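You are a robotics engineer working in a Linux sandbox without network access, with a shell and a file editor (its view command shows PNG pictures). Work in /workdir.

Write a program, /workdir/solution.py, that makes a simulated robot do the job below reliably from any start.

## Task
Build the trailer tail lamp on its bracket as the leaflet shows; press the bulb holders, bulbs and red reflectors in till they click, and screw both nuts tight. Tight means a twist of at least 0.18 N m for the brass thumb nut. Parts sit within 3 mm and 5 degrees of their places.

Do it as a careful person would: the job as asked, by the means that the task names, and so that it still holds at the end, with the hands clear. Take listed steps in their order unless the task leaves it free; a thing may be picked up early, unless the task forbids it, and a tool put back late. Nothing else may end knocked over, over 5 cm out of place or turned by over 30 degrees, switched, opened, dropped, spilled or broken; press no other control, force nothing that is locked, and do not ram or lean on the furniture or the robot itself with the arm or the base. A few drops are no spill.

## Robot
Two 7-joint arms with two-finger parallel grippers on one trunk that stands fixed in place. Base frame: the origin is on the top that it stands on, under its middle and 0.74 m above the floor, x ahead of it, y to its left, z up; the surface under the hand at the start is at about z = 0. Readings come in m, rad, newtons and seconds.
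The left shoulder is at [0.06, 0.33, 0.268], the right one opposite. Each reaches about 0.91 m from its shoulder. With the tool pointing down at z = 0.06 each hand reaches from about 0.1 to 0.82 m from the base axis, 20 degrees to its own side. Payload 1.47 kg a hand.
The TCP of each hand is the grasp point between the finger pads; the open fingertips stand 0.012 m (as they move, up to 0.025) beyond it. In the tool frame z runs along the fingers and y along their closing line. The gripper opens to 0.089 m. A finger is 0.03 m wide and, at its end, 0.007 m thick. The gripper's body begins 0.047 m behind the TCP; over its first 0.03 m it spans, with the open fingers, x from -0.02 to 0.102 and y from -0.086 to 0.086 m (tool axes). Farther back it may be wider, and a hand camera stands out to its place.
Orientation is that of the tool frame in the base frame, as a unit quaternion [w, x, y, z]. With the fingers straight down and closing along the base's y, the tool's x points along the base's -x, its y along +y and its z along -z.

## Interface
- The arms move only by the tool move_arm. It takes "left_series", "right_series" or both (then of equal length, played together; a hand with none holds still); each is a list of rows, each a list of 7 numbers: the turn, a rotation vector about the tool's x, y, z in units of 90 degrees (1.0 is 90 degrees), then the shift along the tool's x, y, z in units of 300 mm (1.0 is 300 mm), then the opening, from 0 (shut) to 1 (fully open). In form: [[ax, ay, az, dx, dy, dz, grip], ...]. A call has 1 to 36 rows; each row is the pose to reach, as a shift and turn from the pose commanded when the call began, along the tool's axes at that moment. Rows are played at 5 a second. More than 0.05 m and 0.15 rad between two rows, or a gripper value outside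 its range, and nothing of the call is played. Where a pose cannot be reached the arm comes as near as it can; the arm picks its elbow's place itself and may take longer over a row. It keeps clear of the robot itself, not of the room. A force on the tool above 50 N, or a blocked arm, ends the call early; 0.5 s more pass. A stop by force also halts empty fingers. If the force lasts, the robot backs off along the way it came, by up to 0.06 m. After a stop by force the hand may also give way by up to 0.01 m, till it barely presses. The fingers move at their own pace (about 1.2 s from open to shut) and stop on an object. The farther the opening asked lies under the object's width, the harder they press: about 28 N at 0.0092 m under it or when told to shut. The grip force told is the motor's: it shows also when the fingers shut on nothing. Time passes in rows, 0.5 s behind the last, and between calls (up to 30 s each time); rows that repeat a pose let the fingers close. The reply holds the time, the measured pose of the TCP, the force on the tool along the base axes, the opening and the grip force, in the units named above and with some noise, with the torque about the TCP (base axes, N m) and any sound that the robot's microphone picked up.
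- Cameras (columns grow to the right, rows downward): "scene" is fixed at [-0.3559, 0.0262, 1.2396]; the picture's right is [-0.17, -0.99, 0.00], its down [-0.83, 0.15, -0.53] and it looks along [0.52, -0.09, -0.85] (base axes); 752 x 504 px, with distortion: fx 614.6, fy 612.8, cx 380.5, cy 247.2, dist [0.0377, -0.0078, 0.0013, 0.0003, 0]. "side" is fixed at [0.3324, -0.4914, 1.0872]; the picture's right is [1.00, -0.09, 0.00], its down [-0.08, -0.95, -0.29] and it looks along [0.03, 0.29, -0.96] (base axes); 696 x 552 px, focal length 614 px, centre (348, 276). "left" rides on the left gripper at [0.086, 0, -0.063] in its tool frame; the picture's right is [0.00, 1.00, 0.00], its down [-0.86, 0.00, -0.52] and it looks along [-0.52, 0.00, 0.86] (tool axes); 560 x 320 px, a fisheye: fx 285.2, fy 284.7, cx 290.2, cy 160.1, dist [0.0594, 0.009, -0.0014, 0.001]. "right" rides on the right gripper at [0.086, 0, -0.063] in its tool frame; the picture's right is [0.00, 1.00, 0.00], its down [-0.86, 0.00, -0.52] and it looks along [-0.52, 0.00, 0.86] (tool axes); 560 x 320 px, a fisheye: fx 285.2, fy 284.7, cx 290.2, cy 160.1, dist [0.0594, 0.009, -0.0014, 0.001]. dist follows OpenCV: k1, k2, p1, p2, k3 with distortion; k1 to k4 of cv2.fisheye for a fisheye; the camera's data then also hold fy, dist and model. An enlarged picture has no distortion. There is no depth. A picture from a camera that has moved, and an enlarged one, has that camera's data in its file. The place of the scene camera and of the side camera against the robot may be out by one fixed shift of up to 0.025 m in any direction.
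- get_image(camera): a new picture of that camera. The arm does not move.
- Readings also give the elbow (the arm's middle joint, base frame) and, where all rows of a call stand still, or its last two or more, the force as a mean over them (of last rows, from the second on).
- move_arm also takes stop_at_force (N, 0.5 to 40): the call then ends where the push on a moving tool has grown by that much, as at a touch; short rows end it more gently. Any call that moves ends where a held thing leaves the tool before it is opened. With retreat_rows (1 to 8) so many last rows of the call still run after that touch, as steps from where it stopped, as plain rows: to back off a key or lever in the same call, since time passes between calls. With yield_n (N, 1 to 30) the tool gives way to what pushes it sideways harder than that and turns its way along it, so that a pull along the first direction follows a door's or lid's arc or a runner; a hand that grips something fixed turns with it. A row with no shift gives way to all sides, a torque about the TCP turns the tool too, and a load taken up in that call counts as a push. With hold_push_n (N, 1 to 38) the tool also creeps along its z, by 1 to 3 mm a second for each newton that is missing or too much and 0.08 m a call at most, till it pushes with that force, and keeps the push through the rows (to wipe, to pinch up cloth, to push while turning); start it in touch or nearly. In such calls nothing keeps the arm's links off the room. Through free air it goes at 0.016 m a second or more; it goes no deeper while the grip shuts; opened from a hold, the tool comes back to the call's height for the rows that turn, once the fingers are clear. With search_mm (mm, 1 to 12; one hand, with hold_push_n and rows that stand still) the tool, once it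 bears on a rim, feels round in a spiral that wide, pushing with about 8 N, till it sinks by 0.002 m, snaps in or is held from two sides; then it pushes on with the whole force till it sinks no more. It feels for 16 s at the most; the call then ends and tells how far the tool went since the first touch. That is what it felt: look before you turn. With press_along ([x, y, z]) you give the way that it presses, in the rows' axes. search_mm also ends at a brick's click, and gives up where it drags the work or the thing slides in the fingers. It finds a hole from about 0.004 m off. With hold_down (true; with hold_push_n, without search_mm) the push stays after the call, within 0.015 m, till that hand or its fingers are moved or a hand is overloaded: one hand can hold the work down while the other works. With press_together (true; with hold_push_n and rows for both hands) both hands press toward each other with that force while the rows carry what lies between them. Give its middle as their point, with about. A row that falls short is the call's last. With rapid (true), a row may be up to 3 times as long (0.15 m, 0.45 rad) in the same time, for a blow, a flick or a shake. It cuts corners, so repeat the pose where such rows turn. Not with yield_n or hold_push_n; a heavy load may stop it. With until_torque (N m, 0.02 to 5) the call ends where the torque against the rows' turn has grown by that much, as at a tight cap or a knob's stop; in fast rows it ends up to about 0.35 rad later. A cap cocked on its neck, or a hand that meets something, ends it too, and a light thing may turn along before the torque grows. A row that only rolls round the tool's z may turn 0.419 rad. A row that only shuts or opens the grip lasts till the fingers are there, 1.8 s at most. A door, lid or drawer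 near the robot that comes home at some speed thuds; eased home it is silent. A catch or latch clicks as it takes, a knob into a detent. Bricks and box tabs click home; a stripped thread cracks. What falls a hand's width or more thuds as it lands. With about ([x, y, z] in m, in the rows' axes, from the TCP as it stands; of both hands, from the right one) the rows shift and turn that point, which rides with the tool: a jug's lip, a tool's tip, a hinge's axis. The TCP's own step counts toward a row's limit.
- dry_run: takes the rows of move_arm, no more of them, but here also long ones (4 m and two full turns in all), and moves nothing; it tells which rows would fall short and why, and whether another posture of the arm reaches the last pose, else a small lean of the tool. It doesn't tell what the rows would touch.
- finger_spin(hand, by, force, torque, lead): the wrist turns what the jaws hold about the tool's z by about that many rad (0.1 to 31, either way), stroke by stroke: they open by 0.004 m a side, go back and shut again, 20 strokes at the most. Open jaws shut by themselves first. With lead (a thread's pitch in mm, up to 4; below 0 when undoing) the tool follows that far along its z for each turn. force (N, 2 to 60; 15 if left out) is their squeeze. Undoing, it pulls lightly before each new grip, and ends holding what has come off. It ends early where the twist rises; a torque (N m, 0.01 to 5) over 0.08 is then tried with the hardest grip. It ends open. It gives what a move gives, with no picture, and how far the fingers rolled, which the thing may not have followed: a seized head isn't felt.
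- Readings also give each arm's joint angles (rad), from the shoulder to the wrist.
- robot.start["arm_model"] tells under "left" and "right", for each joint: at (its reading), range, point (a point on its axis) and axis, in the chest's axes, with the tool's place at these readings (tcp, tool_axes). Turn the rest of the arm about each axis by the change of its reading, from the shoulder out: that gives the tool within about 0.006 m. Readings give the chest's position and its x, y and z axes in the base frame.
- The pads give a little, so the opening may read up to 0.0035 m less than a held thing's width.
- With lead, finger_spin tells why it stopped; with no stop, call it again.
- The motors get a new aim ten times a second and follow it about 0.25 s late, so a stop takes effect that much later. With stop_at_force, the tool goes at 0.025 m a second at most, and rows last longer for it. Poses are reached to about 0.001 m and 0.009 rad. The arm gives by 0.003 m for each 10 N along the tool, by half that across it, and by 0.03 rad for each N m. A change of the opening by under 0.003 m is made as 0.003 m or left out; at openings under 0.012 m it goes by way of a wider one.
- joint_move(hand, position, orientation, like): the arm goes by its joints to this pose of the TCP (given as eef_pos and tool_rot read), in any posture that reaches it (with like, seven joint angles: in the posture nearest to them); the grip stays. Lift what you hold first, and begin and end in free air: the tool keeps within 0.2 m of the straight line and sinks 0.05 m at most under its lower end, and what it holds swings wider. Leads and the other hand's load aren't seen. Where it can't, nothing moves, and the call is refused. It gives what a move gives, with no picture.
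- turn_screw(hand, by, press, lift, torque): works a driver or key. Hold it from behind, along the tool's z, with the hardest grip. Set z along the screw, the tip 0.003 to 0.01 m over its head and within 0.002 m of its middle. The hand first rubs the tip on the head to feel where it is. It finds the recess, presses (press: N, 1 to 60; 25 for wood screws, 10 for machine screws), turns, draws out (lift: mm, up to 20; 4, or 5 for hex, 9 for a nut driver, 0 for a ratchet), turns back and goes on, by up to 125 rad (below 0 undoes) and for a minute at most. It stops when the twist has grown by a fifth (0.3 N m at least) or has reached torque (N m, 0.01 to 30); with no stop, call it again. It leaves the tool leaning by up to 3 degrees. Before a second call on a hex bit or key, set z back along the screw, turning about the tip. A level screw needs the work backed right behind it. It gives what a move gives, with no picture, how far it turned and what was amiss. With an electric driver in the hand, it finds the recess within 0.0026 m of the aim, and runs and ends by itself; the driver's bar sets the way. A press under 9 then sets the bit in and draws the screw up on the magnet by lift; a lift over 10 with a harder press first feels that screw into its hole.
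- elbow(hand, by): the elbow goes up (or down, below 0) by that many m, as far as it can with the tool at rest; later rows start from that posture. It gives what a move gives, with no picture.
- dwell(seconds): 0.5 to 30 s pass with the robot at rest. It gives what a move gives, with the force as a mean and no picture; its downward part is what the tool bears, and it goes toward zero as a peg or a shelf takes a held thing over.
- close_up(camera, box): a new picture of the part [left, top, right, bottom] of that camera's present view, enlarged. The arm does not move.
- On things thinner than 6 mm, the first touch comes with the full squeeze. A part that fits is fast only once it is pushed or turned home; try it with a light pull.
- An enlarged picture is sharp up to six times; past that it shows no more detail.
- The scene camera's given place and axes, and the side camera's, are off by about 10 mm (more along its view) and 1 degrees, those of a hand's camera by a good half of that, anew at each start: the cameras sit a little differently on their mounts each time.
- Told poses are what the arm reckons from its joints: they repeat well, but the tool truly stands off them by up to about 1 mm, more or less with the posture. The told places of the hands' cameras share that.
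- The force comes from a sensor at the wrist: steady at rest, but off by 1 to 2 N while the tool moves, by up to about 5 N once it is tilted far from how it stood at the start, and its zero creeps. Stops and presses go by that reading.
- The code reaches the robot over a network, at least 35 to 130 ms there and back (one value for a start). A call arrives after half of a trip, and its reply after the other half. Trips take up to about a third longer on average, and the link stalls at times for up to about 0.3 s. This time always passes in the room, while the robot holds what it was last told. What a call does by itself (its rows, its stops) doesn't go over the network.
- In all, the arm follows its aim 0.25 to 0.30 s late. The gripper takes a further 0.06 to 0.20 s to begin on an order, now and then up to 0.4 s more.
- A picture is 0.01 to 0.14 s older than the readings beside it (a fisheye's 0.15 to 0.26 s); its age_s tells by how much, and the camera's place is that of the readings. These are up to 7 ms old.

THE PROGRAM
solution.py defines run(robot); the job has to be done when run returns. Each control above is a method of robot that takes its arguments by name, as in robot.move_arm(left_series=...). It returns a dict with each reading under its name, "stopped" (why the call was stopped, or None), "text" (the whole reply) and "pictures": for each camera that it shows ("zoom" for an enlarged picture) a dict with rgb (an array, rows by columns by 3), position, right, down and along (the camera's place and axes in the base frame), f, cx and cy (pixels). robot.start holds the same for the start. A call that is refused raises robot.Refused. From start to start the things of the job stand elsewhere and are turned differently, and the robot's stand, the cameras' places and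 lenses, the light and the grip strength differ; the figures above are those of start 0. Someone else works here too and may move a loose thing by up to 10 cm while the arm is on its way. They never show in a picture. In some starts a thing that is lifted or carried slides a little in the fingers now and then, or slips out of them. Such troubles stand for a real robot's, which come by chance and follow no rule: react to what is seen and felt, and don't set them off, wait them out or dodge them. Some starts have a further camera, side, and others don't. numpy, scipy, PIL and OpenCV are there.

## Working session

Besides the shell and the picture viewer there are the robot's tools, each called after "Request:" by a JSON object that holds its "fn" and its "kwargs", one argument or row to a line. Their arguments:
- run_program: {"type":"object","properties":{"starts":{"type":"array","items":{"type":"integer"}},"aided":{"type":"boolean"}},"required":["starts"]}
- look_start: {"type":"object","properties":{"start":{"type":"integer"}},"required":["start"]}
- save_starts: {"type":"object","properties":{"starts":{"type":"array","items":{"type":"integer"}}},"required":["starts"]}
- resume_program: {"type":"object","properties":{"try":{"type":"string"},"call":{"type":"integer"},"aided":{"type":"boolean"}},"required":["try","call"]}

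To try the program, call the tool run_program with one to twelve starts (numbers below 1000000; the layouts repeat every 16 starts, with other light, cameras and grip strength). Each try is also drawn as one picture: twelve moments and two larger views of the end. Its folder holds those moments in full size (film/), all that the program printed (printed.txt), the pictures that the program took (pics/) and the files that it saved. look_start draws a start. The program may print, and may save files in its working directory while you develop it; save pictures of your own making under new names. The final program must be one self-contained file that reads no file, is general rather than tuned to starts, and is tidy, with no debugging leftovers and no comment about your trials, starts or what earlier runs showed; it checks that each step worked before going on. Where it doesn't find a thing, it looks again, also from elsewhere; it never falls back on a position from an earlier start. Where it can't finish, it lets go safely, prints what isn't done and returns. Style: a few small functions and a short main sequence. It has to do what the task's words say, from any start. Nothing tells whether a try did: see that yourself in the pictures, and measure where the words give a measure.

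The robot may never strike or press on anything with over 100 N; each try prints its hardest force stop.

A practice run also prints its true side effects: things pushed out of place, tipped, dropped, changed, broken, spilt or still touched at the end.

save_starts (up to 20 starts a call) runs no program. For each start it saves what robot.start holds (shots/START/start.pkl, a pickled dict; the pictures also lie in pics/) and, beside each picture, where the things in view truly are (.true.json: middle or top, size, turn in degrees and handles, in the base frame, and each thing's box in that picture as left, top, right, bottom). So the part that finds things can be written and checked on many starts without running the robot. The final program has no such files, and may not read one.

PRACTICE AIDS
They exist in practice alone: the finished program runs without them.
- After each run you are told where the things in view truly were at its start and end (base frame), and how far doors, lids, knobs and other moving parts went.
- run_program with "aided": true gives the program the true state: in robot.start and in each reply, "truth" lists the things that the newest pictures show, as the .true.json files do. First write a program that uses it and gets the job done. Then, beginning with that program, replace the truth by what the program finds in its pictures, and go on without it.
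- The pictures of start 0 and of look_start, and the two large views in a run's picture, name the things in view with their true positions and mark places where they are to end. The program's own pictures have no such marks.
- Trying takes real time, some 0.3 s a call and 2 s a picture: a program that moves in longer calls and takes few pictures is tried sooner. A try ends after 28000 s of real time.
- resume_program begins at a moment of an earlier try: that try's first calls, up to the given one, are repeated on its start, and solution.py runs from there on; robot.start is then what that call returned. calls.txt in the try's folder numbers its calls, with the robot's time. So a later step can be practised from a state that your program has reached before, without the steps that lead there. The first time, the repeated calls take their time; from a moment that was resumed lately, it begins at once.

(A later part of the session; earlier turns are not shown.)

```bash
cd /workdir; cat src/50_shapes.py src/60_seeing.py
```

```text
# ---------------------------------------------------------------- what the things look like (sizes in mm)

MM = 0.001


def ring(radius, z, x=0.0, y=0.0, sides=48):
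    return (level(np.linspace(0, 2 * np.pi, sides + 1)) * radius + [x, y, z]) * MM


def oblong(xs, ys, z):
    return np.array([[xs[i], ys[j], z] for i, j in ((0, 0), (1, 0), (1, 1), (0, 1), (0, 0))]) * MM


def dots(line, step):
    """Evenly spaced points on a line of straight legs, each with the line's direction: (n, 6)."""
    legs = np.diff(line, axis=0)
    ends = np.cumsum(np.linalg.norm(legs, axis=1))
    count = max(int(ends[-1] / step), min(len(legs) * 3, 14))
    at = (np.arange(count) + 0.5) * ends[-1] / count
    k = np.searchsorted(ends, at)
    return np.c_[line[k + 1] - unit(legs[k]) * (ends[k] - at)[:, None], unit(legs[k])]


class Shape:
    """A thing in its own frame, put together from turned bodies, boxes, holes, lines and spots of colour."""

    def __init__(self, step):
        self.step, self.bodies, self.solids, self.holes, self.paint = step * MM, [], [], [], {}
        self.marks, self.skin = np.zeros((0, 6)), np.zeros((0, 3))

    def lines(self, *lines):
        self.marks = np.vstack([self.marks] + [dots(line, self.step) for line in lines])
        return self

    def turned(self, *profile, x=0.0, y=0.0, outline=True):
        """A convex body round an upright axis, from its profile of (radius, height) pairs."""
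        self.bodies += [np.vstack([ring(r, z, x, y)[1:] for r, z in profile])] * outline
        self.skin = np.vstack([self.skin] + [ring(r, z, x, y, 8)[1:] for r, z in (profile[0], max(profile), profile[-1])])
        self.solids += [post(np.array([x, y, z0]) * MM, min(r0, r1) * MM, (z1 - z0) * MM) for (r0, z0), (r1, z1) in zip(profile, profile[1:])]
        return self

    def box(self, xs, ys, zs, edges=True, frame=upright([0, 0, 0])):
        rims = [frame @ oblong(xs, ys, z) for z in zs]
        self.solids.append(block(frame, *np.array([xs, ys, zs]) * MM))
        self.skin = np.vstack([self.skin] + [np.r_[rim[1:], dots(rim, 0.025)[:, :3]] for rim in rims])
        return self.lines(*rims[zs[1] - zs[0] < 5:]) if edges else self

    def hole(self, radius, top, bottom, x=0.0, y=0.0, narrows_to=None):
        self.holes.append((np.array([x, y, top]) * MM, radius * MM, dots(ring(narrows_to or radius, bottom, x, y), self.step)))
        return self.lines(ring(radius, top, x, y))

    def painted(self, colour, *spots):
        self.paint[colour] = np.vstack(spots)
        return self

    def edges(self, eye):
        """The edges that show from an eye point: points on them and their directions."""
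        found = [self.marks]
        for cloud in self.bodies:
            sight = unit(cloud.mean(0) - eye)
            flat = (cloud - eye) @ np.linalg.svd(sight[None])[2][1:].T / ((cloud - eye) @ sight)[:, None]
            hull = cv2.convexHull(np.float32(flat), returnPoints=False)[:, 0]
            found.append(dots(cloud[np.r_[hull, hull[0]]], self.step))
        exits = [f[:, :3] for f in found]
        for middle, radius, far_rim in self.holes:
            mouth = eye + (far_rim[:, :3] - eye) * ((middle[2] - eye[2]) / (far_rim[:, 2:3] - eye[2]))
            inside = (np.linalg.norm(mouth - middle, axis=1) < radius - 0.0005) & (eye[2] > middle[2])
            found.append(far_rim[inside])
            exits.append(mouth[inside])
        found, exits = np.vstack(found), np.vstack(exits)
        end_on = np.abs((unit(found[:, :3] - eye) * found[:, 3:]).sum(1)) > 0.85
        found = found[~np.any([end_on] + [solid.hides(eye, exits, -0.0001) for solid in self.solids], 0)]
        return found[:, :3], found[:, 3:]

    @cached_property
    def middle(self):
        return (self.skin.min(0) + self.skin.max(0)) / 2

    def blocks(self, pose):
        return [Block(pose @ solid.pose, solid.half, solid.radius) for solid in self.solids]

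    def balls(self, pose):
        return np.c_[pose @ self.skin, np.full(len(self.skin), 0.002)]


SOCKETS, STUDS, PEG_LINE, PLATE_TOP = (-62, 0, 62), (-120, 120), -66, 4


def bracket_shape():
    shape = Shape(5).box((-160, 160), (-93.3, 47), (0, PLATE_TOP)).box((-140, 140), (-30, 30), (PLATE_TOP, 14))
    for x in SOCKETS:
        shape.hole(9.5, 14, PLATE_TOP, x).lines(oblong((x - 20, x + 20), (-52, -40), PLATE_TOP))
    for x in STUDS:
        shape.turned((4, 14), (4, 69), (3, 70), x=x).lines(ring(3, 70, x))
        shape.turned((8, PLATE_TOP), (8, 10), (7, 11), x=x, y=PEG_LINE)
    shape.painted("dark", *[oblong((-x, x), (-18, 18), 14)[1:] for x in (31, 100)])
    shape.painted("pale", oblong((-95, 95), (-84, 39), PLATE_TOP)[1:], oblong((-150, 150), (-84, 0), PLATE_TOP)[1:])
    return shape.painted("orange", ring(2, PLATE_TOP, -62, -46, 2)).painted("red", ring(2, PLATE_TOP, 0, -46, 2))


def strip_shape(colour, height, window, stud_hole):
    shape = Shape(5).box((-140, 140), (-30, 30), (0, height))
    for x, radius in [(x, window) for x in SOCKETS] + [(x, stud_hole) for x in STUDS]:
        shape.hole(radius, height, 0, x)
    return shape.painted(colour, *[oblong((-x, x), (-20, 20), height)[1:] for x in (31, 93, 130)])


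def holder_shape(colour):
    shape = Shape(2).turned((8, 0), (8, 11.3)).turned((12, 11.3), (12, 27.5), (11.5, 28)).hole(7.8, 28, 16.2)
    return shape.painted(colour, ring(9.8, 27, sides=8), ring(9, 18, sides=4))


def cup_shape():
    shape = Shape(3).turned((25.5, 0), (25.5, 26), outline=False).lines(ring(25.6, 26)).hole(23.2, 26, 2.8, narrows_to=12.4)
    return shape.painted("busy", ring(23, 26, sides=8))


def lens_shape(colour):
    shape = Shape(3.5).turned((21, 0), (21, 7)).turned((25.5, 7), (25.5, 8.6))
    shape.turned((21.7, 8.6), (21.7, 26.3), (18.4, 32.8), (12.4, 37), (4, 38))
    return shape.painted(colour, ring(17, 26, sides=8), ring(8, 30, sides=3))


def bulb_shape(colour):
    shape = Shape(2).turned((6.5, 0.7), (7.2, 1.5), (7.2, 17), outline=False)
    shape.turned((9.4, 17), (9.4, 37.7), (8.6, 40), (5.6, 42.3), (2, 43))
    shape.lines(ring(6.9, 1), *[ring(9.5, z) for z in (17, 22, 24.7, 29, 31.7)])
    shape.painted(colour, *[np.array([[-6, y, z] for y in (-4, 0, 4)]) * MM for z in (19.5, 35, 38)])
    return shape.painted("plain", ring(3, 7, sides=4))


def washer_shape():
    return Shape(2).turned((11, 0), (11, 3)).hole(4.4, 3, 0).painted("white", ring(7.8, 3, sides=10))


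def nut_shape():
    return Shape(2).turned((12.8, 0), (12.8, 16)).lines(ring(12.8, 16)).hole(4, 16, 0).painted("brass", ring(8.5, 16, sides=10))


def reflector_shape():
    shape = Shape(3).turned((20, 0), (20, 12), (17, 13.6), (4, 14.2)).lines(ring(20, 9.8))
    return shape.painted("red", ring(14, 13.6, sides=8), ring(6, 14, sides=3))


def rack_shape():
    shape = Shape(4).box((-50, 50), (-20, 70), (0, 6)).box((-50, 50), (30, 66), (6, 18))
    for x in (-35, 0, 35):
        shape.lines(ring(8.5, 18, x, 48))
    return shape.painted("wood", oblong((-43, 43), (-13, 20), 6)[1:], oblong((-18, 18), (37, 60), 18)[1:], oblong((0, 0), (-12, 12), 6)[1:3])


def rest_shape():
    return Shape(5).box((-130, 130), (-22, 22), (0, 12)).box((-98, -82), (-36, 36), (0, 12)).box((82, 98), (-36, 36), (0, 12))


def leaflet_shape():
    sheet = Pose(UP * 0.003, turn([np.pi / 3, 0, 0]))
    shape = Shape(8).box((-212, 212), (0, 301), (-2, 0), frame=sheet).box((-212, 212), (0, 160), (0, 3), edges=False)
    shape.lines(*[sheet @ oblong((-x, x), (95, y), 0) for x, y in ((203, 183), (101.5, 271))], sheet @ oblong((0, 101.5), (7, 95), 0))
    shape.painted("dark", sheet @ (np.array([[52, 140, 0], [52, 55, 0], [150, 61, 0], [-152, 225, 0], [-150, 50, 0]]) * MM))
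    return shape.painted("pale", *[sheet @ oblong((-x, x), (14, y), 0)[1:] for x, y in ((195, 110), (95, 195), (10, 103))])


def tape_shape():
    return Shape(5).turned((55, 0), (55, 48)).lines(ring(55, 48), ring(39, 48)).painted("red", ring(47, 48, sides=12))


def can_shape():
    return Shape(5).turned((53, 0), (53, 125)).lines(ring(53, 125)).painted("busy", ring(48, 125, sides=12))


class Grip:
    """How wide a part is between the fingers, between which heights, and how low they may reach at its seat."""

    def __init__(self, width, band, lowest):
        self.width, self.band, self.lowest = width * MM, np.array(band) * MM, lowest * MM


@dataclass(eq=False)
class Kind:
    """A sort of thing: its shape, the turns that make it look different, how it is gripped and how it is laid out."""
    name: str
    shape: Shape
    yaws: tuple = (0.0,)
    grip: Grip = None
    stance: Pose = field(default_factory=lambda: upright([0, 0, 0]))

    @property
    def round(self):
        return all(solid.radius for solid in self.shape.solids)

    def alike(self, pose):
        """The poses in which it would look the same and have the same side down."""
        return [pose.spun(a) for a in around(1 if lies(pose) else 16 if self.round else 2)]

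    def resting(self, tilt):
        """Its pose on the bench when it is tipped over by an angle."""
        pose = Pose(np.zeros(3), turn([0, tilt, 0]))
        return pose.shifted(-(pose @ self.shape.middle) * [1, 1, 0] - UP * (pose @ self.shape.skin)[:, 2].min())


LAMP_COLOURS = ("orange", "red", "white")
LYING = Pose(np.array([-21.5, 0, 9.5]) * MM, turn([0, np.pi / 2, 0]))
BRACKET = Kind("bracket", bracket_shape(), around(120))
LEAFLET = Kind("leaflet", leaflet_shape(), around(90))
RACK = Kind("rack", rack_shape(), around(48))
REST = Kind("gasket's rest", rest_shape())
TAPE = Kind("tape", tape_shape())
CAN = Kind("can", can_shape())
GASKET = Kind("gasket", strip_shape("blue", 4, 13, 5), around(120)[:60], Grip(60, (0, 4), -3), upright([0, 0, 0.012]))
COVER = Kind("cover", strip_shape("dark", 34, 23, 5), around(120)[:60], Grip(60, (0, 34), 12))
HOLDERS = [Kind(f"{c} holder", holder_shape(c), grip=Grip(24, (10, 28), 16)) for c in LAMP_COLOURS]
BULBS = [Kind(f"{c} bulb", bulb_shape(c), around(24), Grip(19, (17, 38), 26.5), LYING) for c in LAMP_COLOURS]
LENSES = [Kind(f"{c} lens", lens_shape(c), grip=Grip(43, (10, 28), 12)) for c in LAMP_COLOURS]
CUP = Kind("cup", cup_shape(), grip=Grip(51, (0, 26), 10))
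WASHER = Kind("washer", washer_shape(), grip=Grip(22, (0, 3), -2.5), stance=upright([0, 0, 0.018]))
NUT = Kind("nut", nut_shape(), grip=Grip(26, (0, 16), 4))
REFLECTOR = Kind("reflector", reflector_shape(), grip=Grip(40, (0, 11), 3))


# ---------------------------------------------------------------- finding shapes in pictures

def sample(image, pixels):
    pixels = np.float32(pixels)
    return cv2.remap(image, pixels[..., 0], pixels[..., 1], cv2.INTER_LINEAR, borderMode=cv2.BORDER_REPLICATE)


def match_edges(view, shape, pose, reach, blocks):
    """The picture's edge next to each visible edge point of the shape, up to some metres off.

    Gives the points, the normal of the plane through the eye and that edge, and how clear the edge is (0 to 1).
    """
    eye = view.camera.p
    points, directions = shape.edges(pose.inverse() @ eye)
    points, directions = pose @ points, directions @ pose.R.T
    seen = view.sees(points, blocks, 0.001)
    points, directions = points[seen], directions[seen]
    if not len(points):
        return points, points, np.zeros(0), 0.0
    at = view.pixels(points)
    along = unit(view.pixels(points + 1e-4 * directions) - at)
    across = along[:, ::-1] * [1, -1]
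    span = np.maximum(reach * view.f / np.linalg.norm(points - eye, axis=1), 1.2)
    steps = np.linspace(-1.2, 1.2, 2 * int(min(span.max(), 20)) + 9)
    spots = at[:, None] + (span[:, None] * steps)[..., None] * across[:, None]
    gx, gy = (sample(slope, spots) for slope in view.slopes)
    slope, stray = (np.linalg.norm(gx * way[:, None, :1] + gy * way[:, None, 1:], axis=2) for way in (across, along))
    clear = np.clip((slope ** 2 - 4 * stray ** 2) / (slope ** 2 + 1.0), 0.0, 1.0)
    a, b, c = slope[:, :-2], slope[:, 1:-1], slope[:, 2:]
    clear = clear[:, 1:-1] * ((b >= a) & (b > c))
    best = np.arange(len(at)), np.argmax(clear * b ** 0.3 * np.exp(-steps[1:-1] ** 2), 1)
    shift = steps[1:-1][best[1]] + (steps[1] - steps[0]) * np.clip(0.5 * (a - c)[best] / np.minimum((a - 2 * b + c)[best], -1e-9), -1, 1)
    found = at + (span * shift)[:, None] * across
    return points, unit(np.cross(view.rays(found), view.rays(found + along))), clear[best], seen.mean()


def fit(views, shape, pose, spread, reaches, blocks=(), axes=np.eye(3), calibrate=False):
    """Move a shape till its edges lie on those in the views.

    The spread tells how far it may be off: three shifts and three turns along the given axes. With calibrate,
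    the place of the camera on its hand is put right as well.
    """
    arm, change = views[0].arm, np.zeros(12)
    start, mount = pose, arm.camera_error
    stiffness = np.diag(np.r_[spread, [0.005, 0.005, 0.01, 0.01, 0.01, 0.01] if calibrate else np.full(6, 1e-7)] ** -2.0)
    for reach in reaches:
        matches = [(view, view.camera, *match_edges(view, shape, pose, reach, blocks)[:3]) for view in views]
        rows, misses, weights, noises = [], [], [], []
        for view, camera, points, normals, clear in matches:
            rows.append(np.c_[normals @ axes, np.cross(points - pose.p, normals) @ axes,
                              -normals @ camera.R, -np.cross(points - camera.p, normals) @ camera.R])
            misses.append(((points - camera.p) * normals).sum(1))
            noises.append(0.25 * np.maximum(reach, 1.5 * np.linalg.norm(points - camera.p, axis=1) / view.f))
            weights.append(clear * min(1.0, 60 / (len(clear) + 1)))
        rows, misses, weights, noises = (np.concatenate(x) for x in (rows, misses, weights, noises))
        step = np.zeros(12)
        for width in (4.0, 2.0, 1.5, 1.0, 1.0):
            w = weights / (noises ** 2 + ((misses + rows @ step) / width) ** 2)
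            step = -np.linalg.solve((rows.T * w) @ rows + stiffness, (rows.T * w) @ misses + stiffness @ change)
        change += step
        pose = start.nudged(np.r_[axes @ change[:3], axes @ change[3:6]])
        if calibrate:
            arm.camera_error = mount @ Pose(change[6:9], turn(change[9:]))
    return pose


def likeness(view, shape, pose, blocks=()):
    """How well the picture shows the shape in this pose (0 to 1), and what share of it is in sight."""
    _, _, clear, share = match_edges(view, shape, pose, 0.2 * shape.step, blocks)
    colours = [1.0]
    for colour, spots in shape.paint.items():
        spots = (pose @ spots)[view.sees(pose @ spots, blocks)]
        colours.append(view.look_up(view.colour(colour), spots).mean() if len(spots) else 0.5)
    return (clear.mean() * min(1.0, 0.25 + min(colours)) if share else 0.0), share


def coloured_spots(view, colour, height, size, stride):
    """Points at a height over the table where the picture shows a colour, and edges within some distance."""
    wide = int(size * view.scale) + 1
    patch = cv2.dilate(view.colour(colour), np.ones((2 * stride + 1,) * 2)) > 0.5
    patch &= cv2.blur(np.abs(view.grain(1.0)), (wide, wide)) > 0.12
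    rays, eye = view.rays(np.argwhere(patch[::stride, ::stride])[:, ::-1] * stride), view.camera.p
    rays = rays[unit(rays)[:, 2] < -0.45]
    return eye + rays * ((height - eye[2]) / rays[:, 2:])


def guesses(view, shape, stance, yaws, blocks, count, within):
    """Rough poses for a thing that rests in the given stance: where its colours and edges suit the picture best."""
    colour, main = next(iter(shape.paint.items()))
    size, stride = np.ptp(shape.skin, axis=0).max(), max(1, round(0.9 * shape.step * view.scale))
    anchor = main[np.argmin(np.linalg.norm(main - main.mean(0), axis=1))]
    spots = coloured_spots(view, colour, (stance @ anchor)[2], min(2 * size, 0.11), stride)
    spots = spots[within.distance(spots) < 0]
    spots, found, chosen = spots[view.sees(spots, blocks)], [], []
    for yaw in yaws:
        pose = upright([0, 0, 0], yaw) @ stance
        pose, good, paint = pose.shifted(-(pose @ anchor)), spots, np.ones(len(spots))
        for name, places in shape.paint.items():
            paint = np.minimum(paint, view.look_up(view.colour(name), good, pose @ places).mean(1))
            good, paint = good[paint > 0.45], paint[paint > 0.45]
        tiles = np.floor(good[:, :2] / (size + 0.04)) @ [1, 1000]
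        for tile in np.unique(tiles):
            here, middle = good[tiles == tile], good[tiles == tile].mean(0)
            points, directions = (x[::1 + len(x) // 70] @ pose.R.T for x in shape.edges(pose.shifted(middle).inverse() @ view.camera.p))
            along = unit(np.subtract(*view.pixels(points + pose.p + middle + [1e-4 * directions, 0 * directions]))) @ [1, -1j]
            edges = (view.look_up(view.grain(0.5 * stride), here, points + pose.p) @ np.complex64(-along ** 2)).real / (len(points) + 1)
            score = edges * np.minimum(1.0, 0.25 + paint[tiles == tile])
            for _ in range(2):
                k = np.argmax(score)
                found.append((score[k], pose.shifted(here[k])))
                score[np.linalg.norm(here - here[k], axis=1) < min(0.6 * size, 0.02)] = 0.0
    for score, pose in sorted(found, key=lambda f: -f[0]):
        if score > 0.25 and len(chosen) < count and all(np.abs(pose @ shape.skin - p @ shape.skin).max() > 3 * shape.step for p in chosen):
            chosen.append(pose)
    return chosen
```

```bash
cd /workdir; cat src/70_world.py src/80_planning.py
```

```text
# ---------------------------------------------------------------- knowing where everything is

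SURE, HUNCH = 0.55, 0.3  # the likeness from which a thing counts as seen, or as worth a closer look
FURNITURE = [GASKET, COVER, RACK, TAPE, CAN]
SMALL_PARTS = [*HOLDERS, *BULBS, *LENSES, CUP, CUP, CUP, NUT, NUT, REFLECTOR, REFLECTOR]


@dataclass(eq=False)
class Part:
    """One thing on the bench. It has no pose while it is in a hand or not found."""
    kind: Kind
    pose: Pose = None
    last_seen: np.ndarray = None
    handled: bool = False
    clicked: bool = False
    fitted: bool = False

    def __str__(self):
        return self.kind.name

    @property
    def middle(self):
        return self.pose @ self.kind.shape.middle

    def lose(self):
        self.last_seen, self.pose = self.middle if self.pose else self.last_seen, None

    def stances(self):
        """The ways in which it may rest, each with the turns to try. Once handled, it may have fallen over."""
        kind = self.kind
        if not self.handled:
            return [(kind.stance, kind.yaws)]
        if not kind.round:
            return [(kind.resting(0), kind.yaws), (upright([0, 0, 0.015]), kind.yaws)]
        return [(kind.resting(0), (0,)), (kind.resting(np.pi / 2), around(24)), (kind.resting(np.pi), (0,))]


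def first(cell, kind):
    return next(part for part in cell.parts if part.kind is kind)


def bench(cell):
    return block(cell.lamp, (-0.66, 0.66), (-0.42, 0.42), (-1, 1))


def squared(kind, pose):
    """The pose with a slight tilt taken out; a round thing that lies is rolled till its y is level."""
    axis = pose.R[:, 2]
    if np.sin(pose.tilt) < 0.05:
        return Pose(pose.p, turn(np.cross(axis, UP * np.sign(axis[2]))) @ pose.R)
    side = unit(np.cross(UP, axis))
    return Pose(pose.p, np.array([np.cross(side, axis), side, axis]).T) if kind.round else pose


def examine(views, kind, pose, blocks, spread=None):
    """Fit a thing from a rough pose. Gives how well the views show it there, and its pose."""
    shape = kind.shape
    if spread is None and np.sin(pose.tilt) < 0.05:
        spread = [0.01, 0.01, 0.001, 0.005, 0.005, 1e-4 if kind.round else 0.2]
    spread = spread or [0.01, 0.01, 0.002, 0.06, 0.06, 0.2]
    pose = fit(views, shape, pose, spread, shape.step * np.array([1.5, 1.2, 0.8, 0.5, 0.3, 0.2]), blocks)
    each = [fit([view], shape, pose, [0.001] * 3 + [0.003] * 3, [0.001, 0.0005], blocks) for view in views] if views[1:] else [pose]
    scores, shares = np.array([likeness(view, shape, own, blocks) for view, own in zip(views, each)]).T
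    weights = (shares / [np.linalg.norm(view.camera.p - pose.p) for view in views]) ** 2 + 1e-9
    return np.average(scores, weights=weights) * min(1.0, shares.max() / 0.6), squared(kind, pose)


def recognise(cell, views, kinds, within):
    """Give places to the missing things of some kinds, the clearest first; doubtful ones are kept as hunches."""
    blocks, found, checked = cell.blocks(), [], []
    missing = [part for part in cell.parts if part.kind in kinds and not part.pose and all(arm.load is not part for arm in cell.arms)]
    for view, part in itertools.product(views, {(part.kind, part.handled): part for part in missing}.values()):
        for stance, yaws in part.stances():
            for guess in guesses(view, part.kind.shape, stance, yaws, blocks, 4, within):
                found.append((*examine([view], part.kind, guess, blocks), part.kind, view))
    for score, pose, kind, view in sorted(found, key=lambda f: -f[0]):
        if score > HUNCH and all(k is not kind or np.linalg.norm(p.p - pose.p) > 2 * kind.shape.step for _, p, k in checked):
            near = [v for v in views if v is view or np.linalg.norm(v.camera.p - pose.p) < 0.55]
            checked.append((*examine(near, kind, pose, blocks), kind))
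    for score, pose, kind in sorted(checked, key=lambda f: -f[0]):
        part, middle = next((part for part in missing if part.kind is kind and not part.pose), None), pose @ kind.shape.middle
        if part and within.distance(middle) < 0 < gap(np.r_[middle, 0.003][None], cell.own + cell.blocks()):
            if score > SURE:
                part.pose = pose
            elif score > HUNCH:
                cell.hunches.append((score, kind, middle))


def take_stock(cell, views):
    """Find what is missing in the views: large things first, as they hide the small ones."""
    recognise(cell, views, [LEAFLET], block(cell.lamp, (-0.4, 0.4), (0.1, 0.42), (0, 0.3)))
    recognise(cell, views, FURNITURE, bench(cell))
    rack, rest, gasket = (first(cell, kind) for kind in (RACK, REST, GASKET))
    if gasket.pose and not rest.pose:
        rest.pose = gasket.pose @ GASKET.stance.inverse()
    views = [view for view in views if np.linalg.norm(view.camera.p - view.point) < 0.6]
    if rack.pose:
        recognise(cell, views, [WASHER], block(rack.pose, (-0.045, 0.045), (-0.02, 0.02), (0, 0.03)))
    recognise(cell, views, SMALL_PARTS + [part.kind for part in cell.parts if part.handled], bench(cell))
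    if first(cell, LEAFLET).pose:
        cell.keep_out.pop("leaflet", None)
    if all(first(cell, kind).pose for kind in (TAPE, CAN)):
        cell.keep_out.pop("unseen", None)


def places_to_look(cell, part):
    """Where to look for a part, from how far and how widely: at hunches, where it was last seen, and all over."""
    points = cell.lamp @ grid((-0.54, 0.54), (-0.3, 0.3), 0.18)
    start = cell.lamp.p if part.last_seen is None else part.last_seen * [1, 1, 0]
    points = [start] * 2 + sorted(points[points[:, 0] > -0.2], key=lambda point: np.linalg.norm(point - start))
    size = np.ptp(part.kind.shape.skin, axis=0).max()
    for point in points * 2:
        for _ in range(3):
            hunches = [h for h in cell.hunches if h[1] is part.kind and gap(np.r_[h[2], 0][None], cell.blocks()) > 0]
            if hunches:
                place = max(hunches, key=lambda h: h[0])[2]
                yield place * [1, 1, 0], 0.22 + 0.6 * size, 0.25 + size
                cell.hunches = [h for h in cell.hunches if h[1] is not part.kind or np.linalg.norm(h[2] - place) > 0.03]
        yield point, 0.3 + 0.4 * size, 0.55


def look_for(cell, part):
    """Take new pictures, from changing sides, till a missing part shows."""
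    for count, (point, distance, angle) in enumerate(places_to_look(cell, part)):
        if part.pose:
            return
        view = look_at(cell.arms, point, distance, angle, whim=min(2.0, 0.7 * count))
        if view:
            take_stock(cell, [view])
    if not part.pose:
        raise Trouble(f"the {part} is nowhere to be seen")


def find_bracket(cell):
    """Look over the bench from high up, with either arm and in several directions, till the bracket shows."""
    cell.keep_out["unseen"] = block(upright([0, 0, 0]), (-2, 2), (-2, 2), (0, 0.27))
    arms, views, found = sorted(cell.arms, key=lambda arm: abs(arm.pose.p[1])), [], []
    for inward, lean in ((0.45, 0.6), (0.2, 0.75), (0.6, 0.35), (0.0, 0.5)):
        for arm in arms + arms[:1]:
            bearing = -inward * np.sign(arm.chain.shoulder[1])
            lookout = downward(arm.chain.shoulder * [1, 1, 0] + level(bearing) * 0.27 + UP * 0.44, bearing, lean)
            for posture in arm.postures([lookout], (0.0,))[0]:
                if np.linalg.norm(arm.pose.p - lookout.p) > 0.02:
                    arm.travel(posture, tries=3)
        for arm in arms:
            views.append(view := View(arm, arm.pose @ CAMERA @ [0, -0.05, 1], 0.75))
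            for guess in guesses(view, BRACKET.shape, BRACKET.stance, BRACKET.yaws, (), 3, post([0, 0, -1], 0.9, 2)):
                pose = fit([view], BRACKET.shape, guess, [0.02, 0.02, 0.005, 0.01, 0.01, 0.05], [0.008, 0.005, 0.003, 0.002])
                found.append((np.prod(likeness(view, BRACKET.shape, pose)), upright(pose.p * [1, 1, 0], pose.yaw)))
        if any(score > SURE for score, _ in found):
            return max(found, key=lambda f: f[0])[1], views
    raise Trouble("the bracket is nowhere to be seen")


def calibrate(arm, views, lamp):
    """Work out from pictures of the bracket how the camera sits on the hand; gives the bracket's pose."""
    shape = BRACKET.shape
    views = [view for view in views if view.arm is arm and view.sees(lamp @ shape.skin).mean() > 0.4]
    if len(views) >= 2:
        reaches = np.array([12, 12, 8, 8, 5, 5, 3, 2, 1, 0.6, 0.6]) * MM
        lamp = fit(views, shape, lamp, [0.02, 0.02, 1e-4, 1e-4, 1e-4, 0.05], reaches, calibrate=True)
        if np.median([likeness(view, shape, lamp)[0] for view in views]) > SURE:
            return lamp
    raise Trouble(f"the {arm.name} camera does not agree with itself on the bracket")


def lookout_points(cell):
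    """Points on the bench whose surroundings together cover it."""
    points = [[u, v if abs(u) > 0.3 else min(v, 0.1), 0] for u in (-0.45, -0.16, 0.16, 0.45) for v in (-0.32, -0.05, 0.22)]
    return [point for point in cell.lamp @ points if point[0] > -0.2]


def survey(cell):
    """Find the bracket, calibrate both cameras on it, and find everything else."""
    lamp, views = find_bracket(cell)
    cell.lamp = lamp
    cell.parts = [Part(BRACKET, lamp)] + [Part(kind) for kind in [LEAFLET, REST, *FURNITURE, *SMALL_PARTS, WASHER, WASHER]]
    cell.keep_out = {"wall": block(lamp, (-2, 2), (0.39, 1), (0, 2)), "unseen": block(lamp, (-2, 2), (-2, 2), (0, 0.13)),
                     "leaflet": block(lamp, (-0.3, 0.3), (0.17, 0.4), (0, 0.29))}
    for arm in cell.arms:
        arm.choose_rest()
    for arm in cell.arms:
        views += [look_at([arm], lamp @ [0, -0.02, 0], 0.3, 0.55, 0.45, side + np.array([-0.6, -0.2, 0.2, 0.6])) for side in around(3)]
        views += [look_at([arm], point, 0.42, 0.55, 0.35) for point in lookout_points(cell) if (point[1] > 0) == (arm.name == "left")]
    views = [view for view in views if view]
    left, right = (calibrate(arm, views, lamp) for arm in cell.arms)
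    cell.lamp = cell.parts[0].pose = upright((left.p + right.p) * [0.5, 0.5, 0], heading(left.R[:, 0] + right.R[:, 0]))
    take_stock(cell, views)
    for part in cell.parts:
        if part.kind is not REST:
            look_for(cell, part)


# ---------------------------------------------------------------- choosing how to move a part

HOVER = 0.07


@dataclass
class Plan:
    """One pick and place: which arm, how it holds the part, and its postures above both ends."""
    cost: float
    arm: Arm
    hold: Pose
    opening: float
    source: Pose
    target: Pose
    above_source: np.ndarray
    above_target: np.ndarray


def slant(tool):
    return np.pi - tool.tilt


def floor_under(kind, pose):
    """The part's pose above the lowest level that the fingertips may reach beside it."""
    heights = (pose @ kind.shape.skin)[:, 2]
    margin = min(0.002, np.ptp(heights) / 5)
    return pose.shifted(-UP * max(margin, heights.min() + min(kind.grip.lowest, margin)))


def holds(kind, floors):
    """Tool poses in a part's frame that grip it well and keep the fingertips above the floors, each with a cost."""
    line, length = np.linspace(*kind.grip.band, 16)[:, None] * UP, np.ptp(kind.grip.band)
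    offsets = grid((-0.012, 0.012), (-0.015, 0.028), 0.0005)[:, [0, 2, 1]]
    for lean in around(32)[:17]:
        axes = downward([0, 0, 0], 0, lean).R
        tips = line.mean(0) + offsets @ axes.T
        corners = tips[:, None] + oblong((-15, 15), np.array([-1, 1]) * (kind.grip.width / MM / 2 + 12), 0)[1:] @ axes.T
        clear = np.all([(floor @ corners)[..., 2].min(1) > -1e-6 for floor in floors], 0)
        across, _, ahead = np.moveaxis((line - tips[:, None]) @ axes, -1, 0)
        covered = length * ((np.abs(across) < 0.013) & (ahead < -0.0005)).mean(1) * clear
        k = np.argmax(covered + clear * (0.05 * offsets[:, 2] - 0.1 * np.abs(offsets[:, 0])))
        if covered[k] > min(0.005, 0.4 * length):
            hold = Pose(tips[k] - tip_reach(kind.grip.width) * axes[:, 2], axes)
            cost = max(0.0, 1 - covered[k] / min(length, 0.012)) + 20 * abs(offsets[k, 0])
            yield from [(cost, hold), (cost, hold.spun(np.pi))]


def reach(arm, tools, backs, openings, but):
    """At which of the tool poses an arm can work, coming from some way back: numbers, costs, and postures back there."""
    q, numbers = arm.postures(tools)
    if not len(q):
        return numbers, np.zeros(0), q
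    hand = np.concatenate([hand_balls(opening) for opening in openings])
    hand[hand[:, 3] > 0.01, 3] += 0.004
    true, rooms, deep = np.ones(len(q), bool), [arm.clearance(q, hand, but)], q
    for share in (0.1, 0.4, 1.0):
        q, solved = arm.chain.solve([tools[k].shifted(share * backs[k]) for k in numbers], q)
        true &= solved & (np.abs(q - deep).max(1) < 1.0)
        rooms.append(arm.clearance(q, hand, but))
    true &= (np.min(rooms, 0) > [0.0003, 0.001, -0.0005]).all(1)
    tight = np.clip(1 - np.min(rooms[1:], 0)[:, :2] / [0.007, 0.02], 0, 1) ** 2 @ [1.5, 1.0]
    return numbers[true], (tight + np.maximum(arm.awkwardness(deep), arm.awkwardness(q)))[true], q[true]


def plan_move(cell, part, targets, extra, floor, rise, steepest, whim):
    """The best way to bring a part to one of the target poses, which all have the same side down; or None."""
    kind, options, best = part.kind, [], None
    for roll in (0, 0.2, -0.2, 0.4, -0.4) if kind.round and lies(part.pose) else (0,):
        pose = part.pose.spun(roll)
        for cost, hold in holds(kind, [floor_under(kind, pose), floor]):
            slants = slant(pose @ hold), slant(targets[0] @ hold)
            if slants[0] < 1.25 and slants[1] < steepest:
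                cost += 4 * abs(roll) + slants[0] ** 2 + (1.25 * slants[1] / steepest) ** 2
                options += [(cost + narrow + 0.3 * arm.resting + whim * cell.random.random(), arm, hold, kind.grip.width + play, pose)
                            for narrow, play in ((0.0, 0.018), (0.7, 0.009)) for arm in cell.arms]
    for cost, arm, hold, opening, pose in sorted(options, key=lambda option: option[0]):
        if best and cost > best.cost - 0.25:
            break
        sources = kind.alike(pose)
        tools = [source @ hold for source in sources]
        i, taking, start = reach(arm, tools, [-HOVER * tool.R[:, 2] for tool in tools], (opening, kind.grip.width), [part])
        if len(i):
            k, placing, end = reach(arm, [t @ hold for t in targets], [UP * rise] * len(targets), (kind.grip.width + 0.009,), [part])
            total = cost + taking[:, None] + placing + extra[k] + 0.06 * np.linalg.norm((start[:, None] - end) * JOINT_WEIGHTS, axis=2)
            total += whim * cell.random.random((len(i), 1)) + whim * cell.random.random(len(k))
            if len(k) and (not best or total.min() < best.cost):
                a, b = np.unravel_index(np.argmin(total), total.shape)
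                best = Plan(total[a, b], arm, hold, opening, sources[i[a]], targets[k[b]], start[a], end[b])
    return best


def plan_fitting(cell, part, step, whim):
    """A move straight to the part's seat, or None."""
    targets = part.kind.alike(step.seat(cell.lamp).shifted(UP * step.play))
    floor = upright([0, 0, -part.kind.grip.lowest])
    return plan_move(cell, part, targets, np.zeros(len(targets)), floor, step.entry + 0.03 - step.play, 0.62, whim)


def free_spots(cell, part, seat):
    """Open places on the bench, near the part and easy for an arm that can also work at the seat; with costs."""
    spots = cell.lamp @ grid((-0.58, 0.58), (-0.33, 0.33), 0.02)
    size = np.ptp(part.kind.shape.skin, axis=0).max() / 2
    room = gap(np.c_[spots, np.full(len(spots), size)][:, None], [*cell.own, *cell.blocks([part]), *cell.keep_out.values()])
    reaches = [np.linalg.norm(np.r_[[seat.p], spots][:, :2] - arm.chain.shoulder[:2], axis=1) for arm in cell.arms]
    awkward = np.maximum(np.abs(np.array(reaches) - 0.46) - 0.17, 0)
    cost = 8 * (awkward[:, 1:] + awkward[:, :1]).min(0) + 20 * np.maximum(0, 0.06 - room) + 100 * (room < 0.012)
    cost += 1.5 * np.linalg.norm(spots - part.middle, axis=1) + np.linalg.norm(spots - seat.p, axis=1)
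    for _ in range(24):
        k = np.argmin(cost)
        if cost[k] < 100:
            yield spots[k], cost[k]
        cost[np.linalg.norm(spots - spots[k], axis=1) < 0.07] = np.inf


def hard_to_raise(cell, pose):
    """A cost for a lying part whose top points where a leaning hand would have little room or reach."""
    wrist = pose.p + 0.2 * (pose.R[:, 2] + UP)
    off = min(abs(np.hypot(*(wrist - arm.chain.shoulder)[:2]) - 0.44) for arm in cell.arms)
    return 8 * max(0.0, off - 0.08) + 30 * (0.1 - gap(np.r_[wrist, 0.05][None], cell.own + cell.blocks()))


def plan_relay(cell, part, step, whim, tilt=0.0):
    """A move to an open place, or None. The part is to stand where it can be fitted from, or to lie where it can be raised."""
    spots, stance = list(free_spots(cell, part, step.seat(cell.lamp))), part.kind.resting(tilt)
    for group in [spots[k:k + 4] for k in range(0, len(spots), 4)]:
        targets = [upright(spot, yaw) @ stance for spot, _ in group for yaw in around(12)]
        costs = np.repeat([cost for _, cost in group], 12) + [hard_to_raise(cell, target) if tilt else 0.0 for target in targets]
        plan = plan_move(cell, part, targets, costs, floor_under(part.kind, stance), 0.06, 1.25, whim)
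        if plan:
            here, part.pose = part.pose, plan.target
            onward, part.pose = (plan_relay if tilt else plan_fitting)(cell, part, step, 0.0), here
            if onward:
                return plan
    return None


def plan_next(cell, part, step, whim):
    """The next move for a part, and whether it leads to the seat."""
    direct = plan_fitting(cell, part, step, whim)
    plan = direct or plan_relay(cell, part, step, whim) or part.kind.round and plan_relay(cell, part, step, whim, np.pi / 2)
    if not plan:
        raise Trouble(f"no arm can take the {part} from where it lies")
    return plan, plan is direct
```

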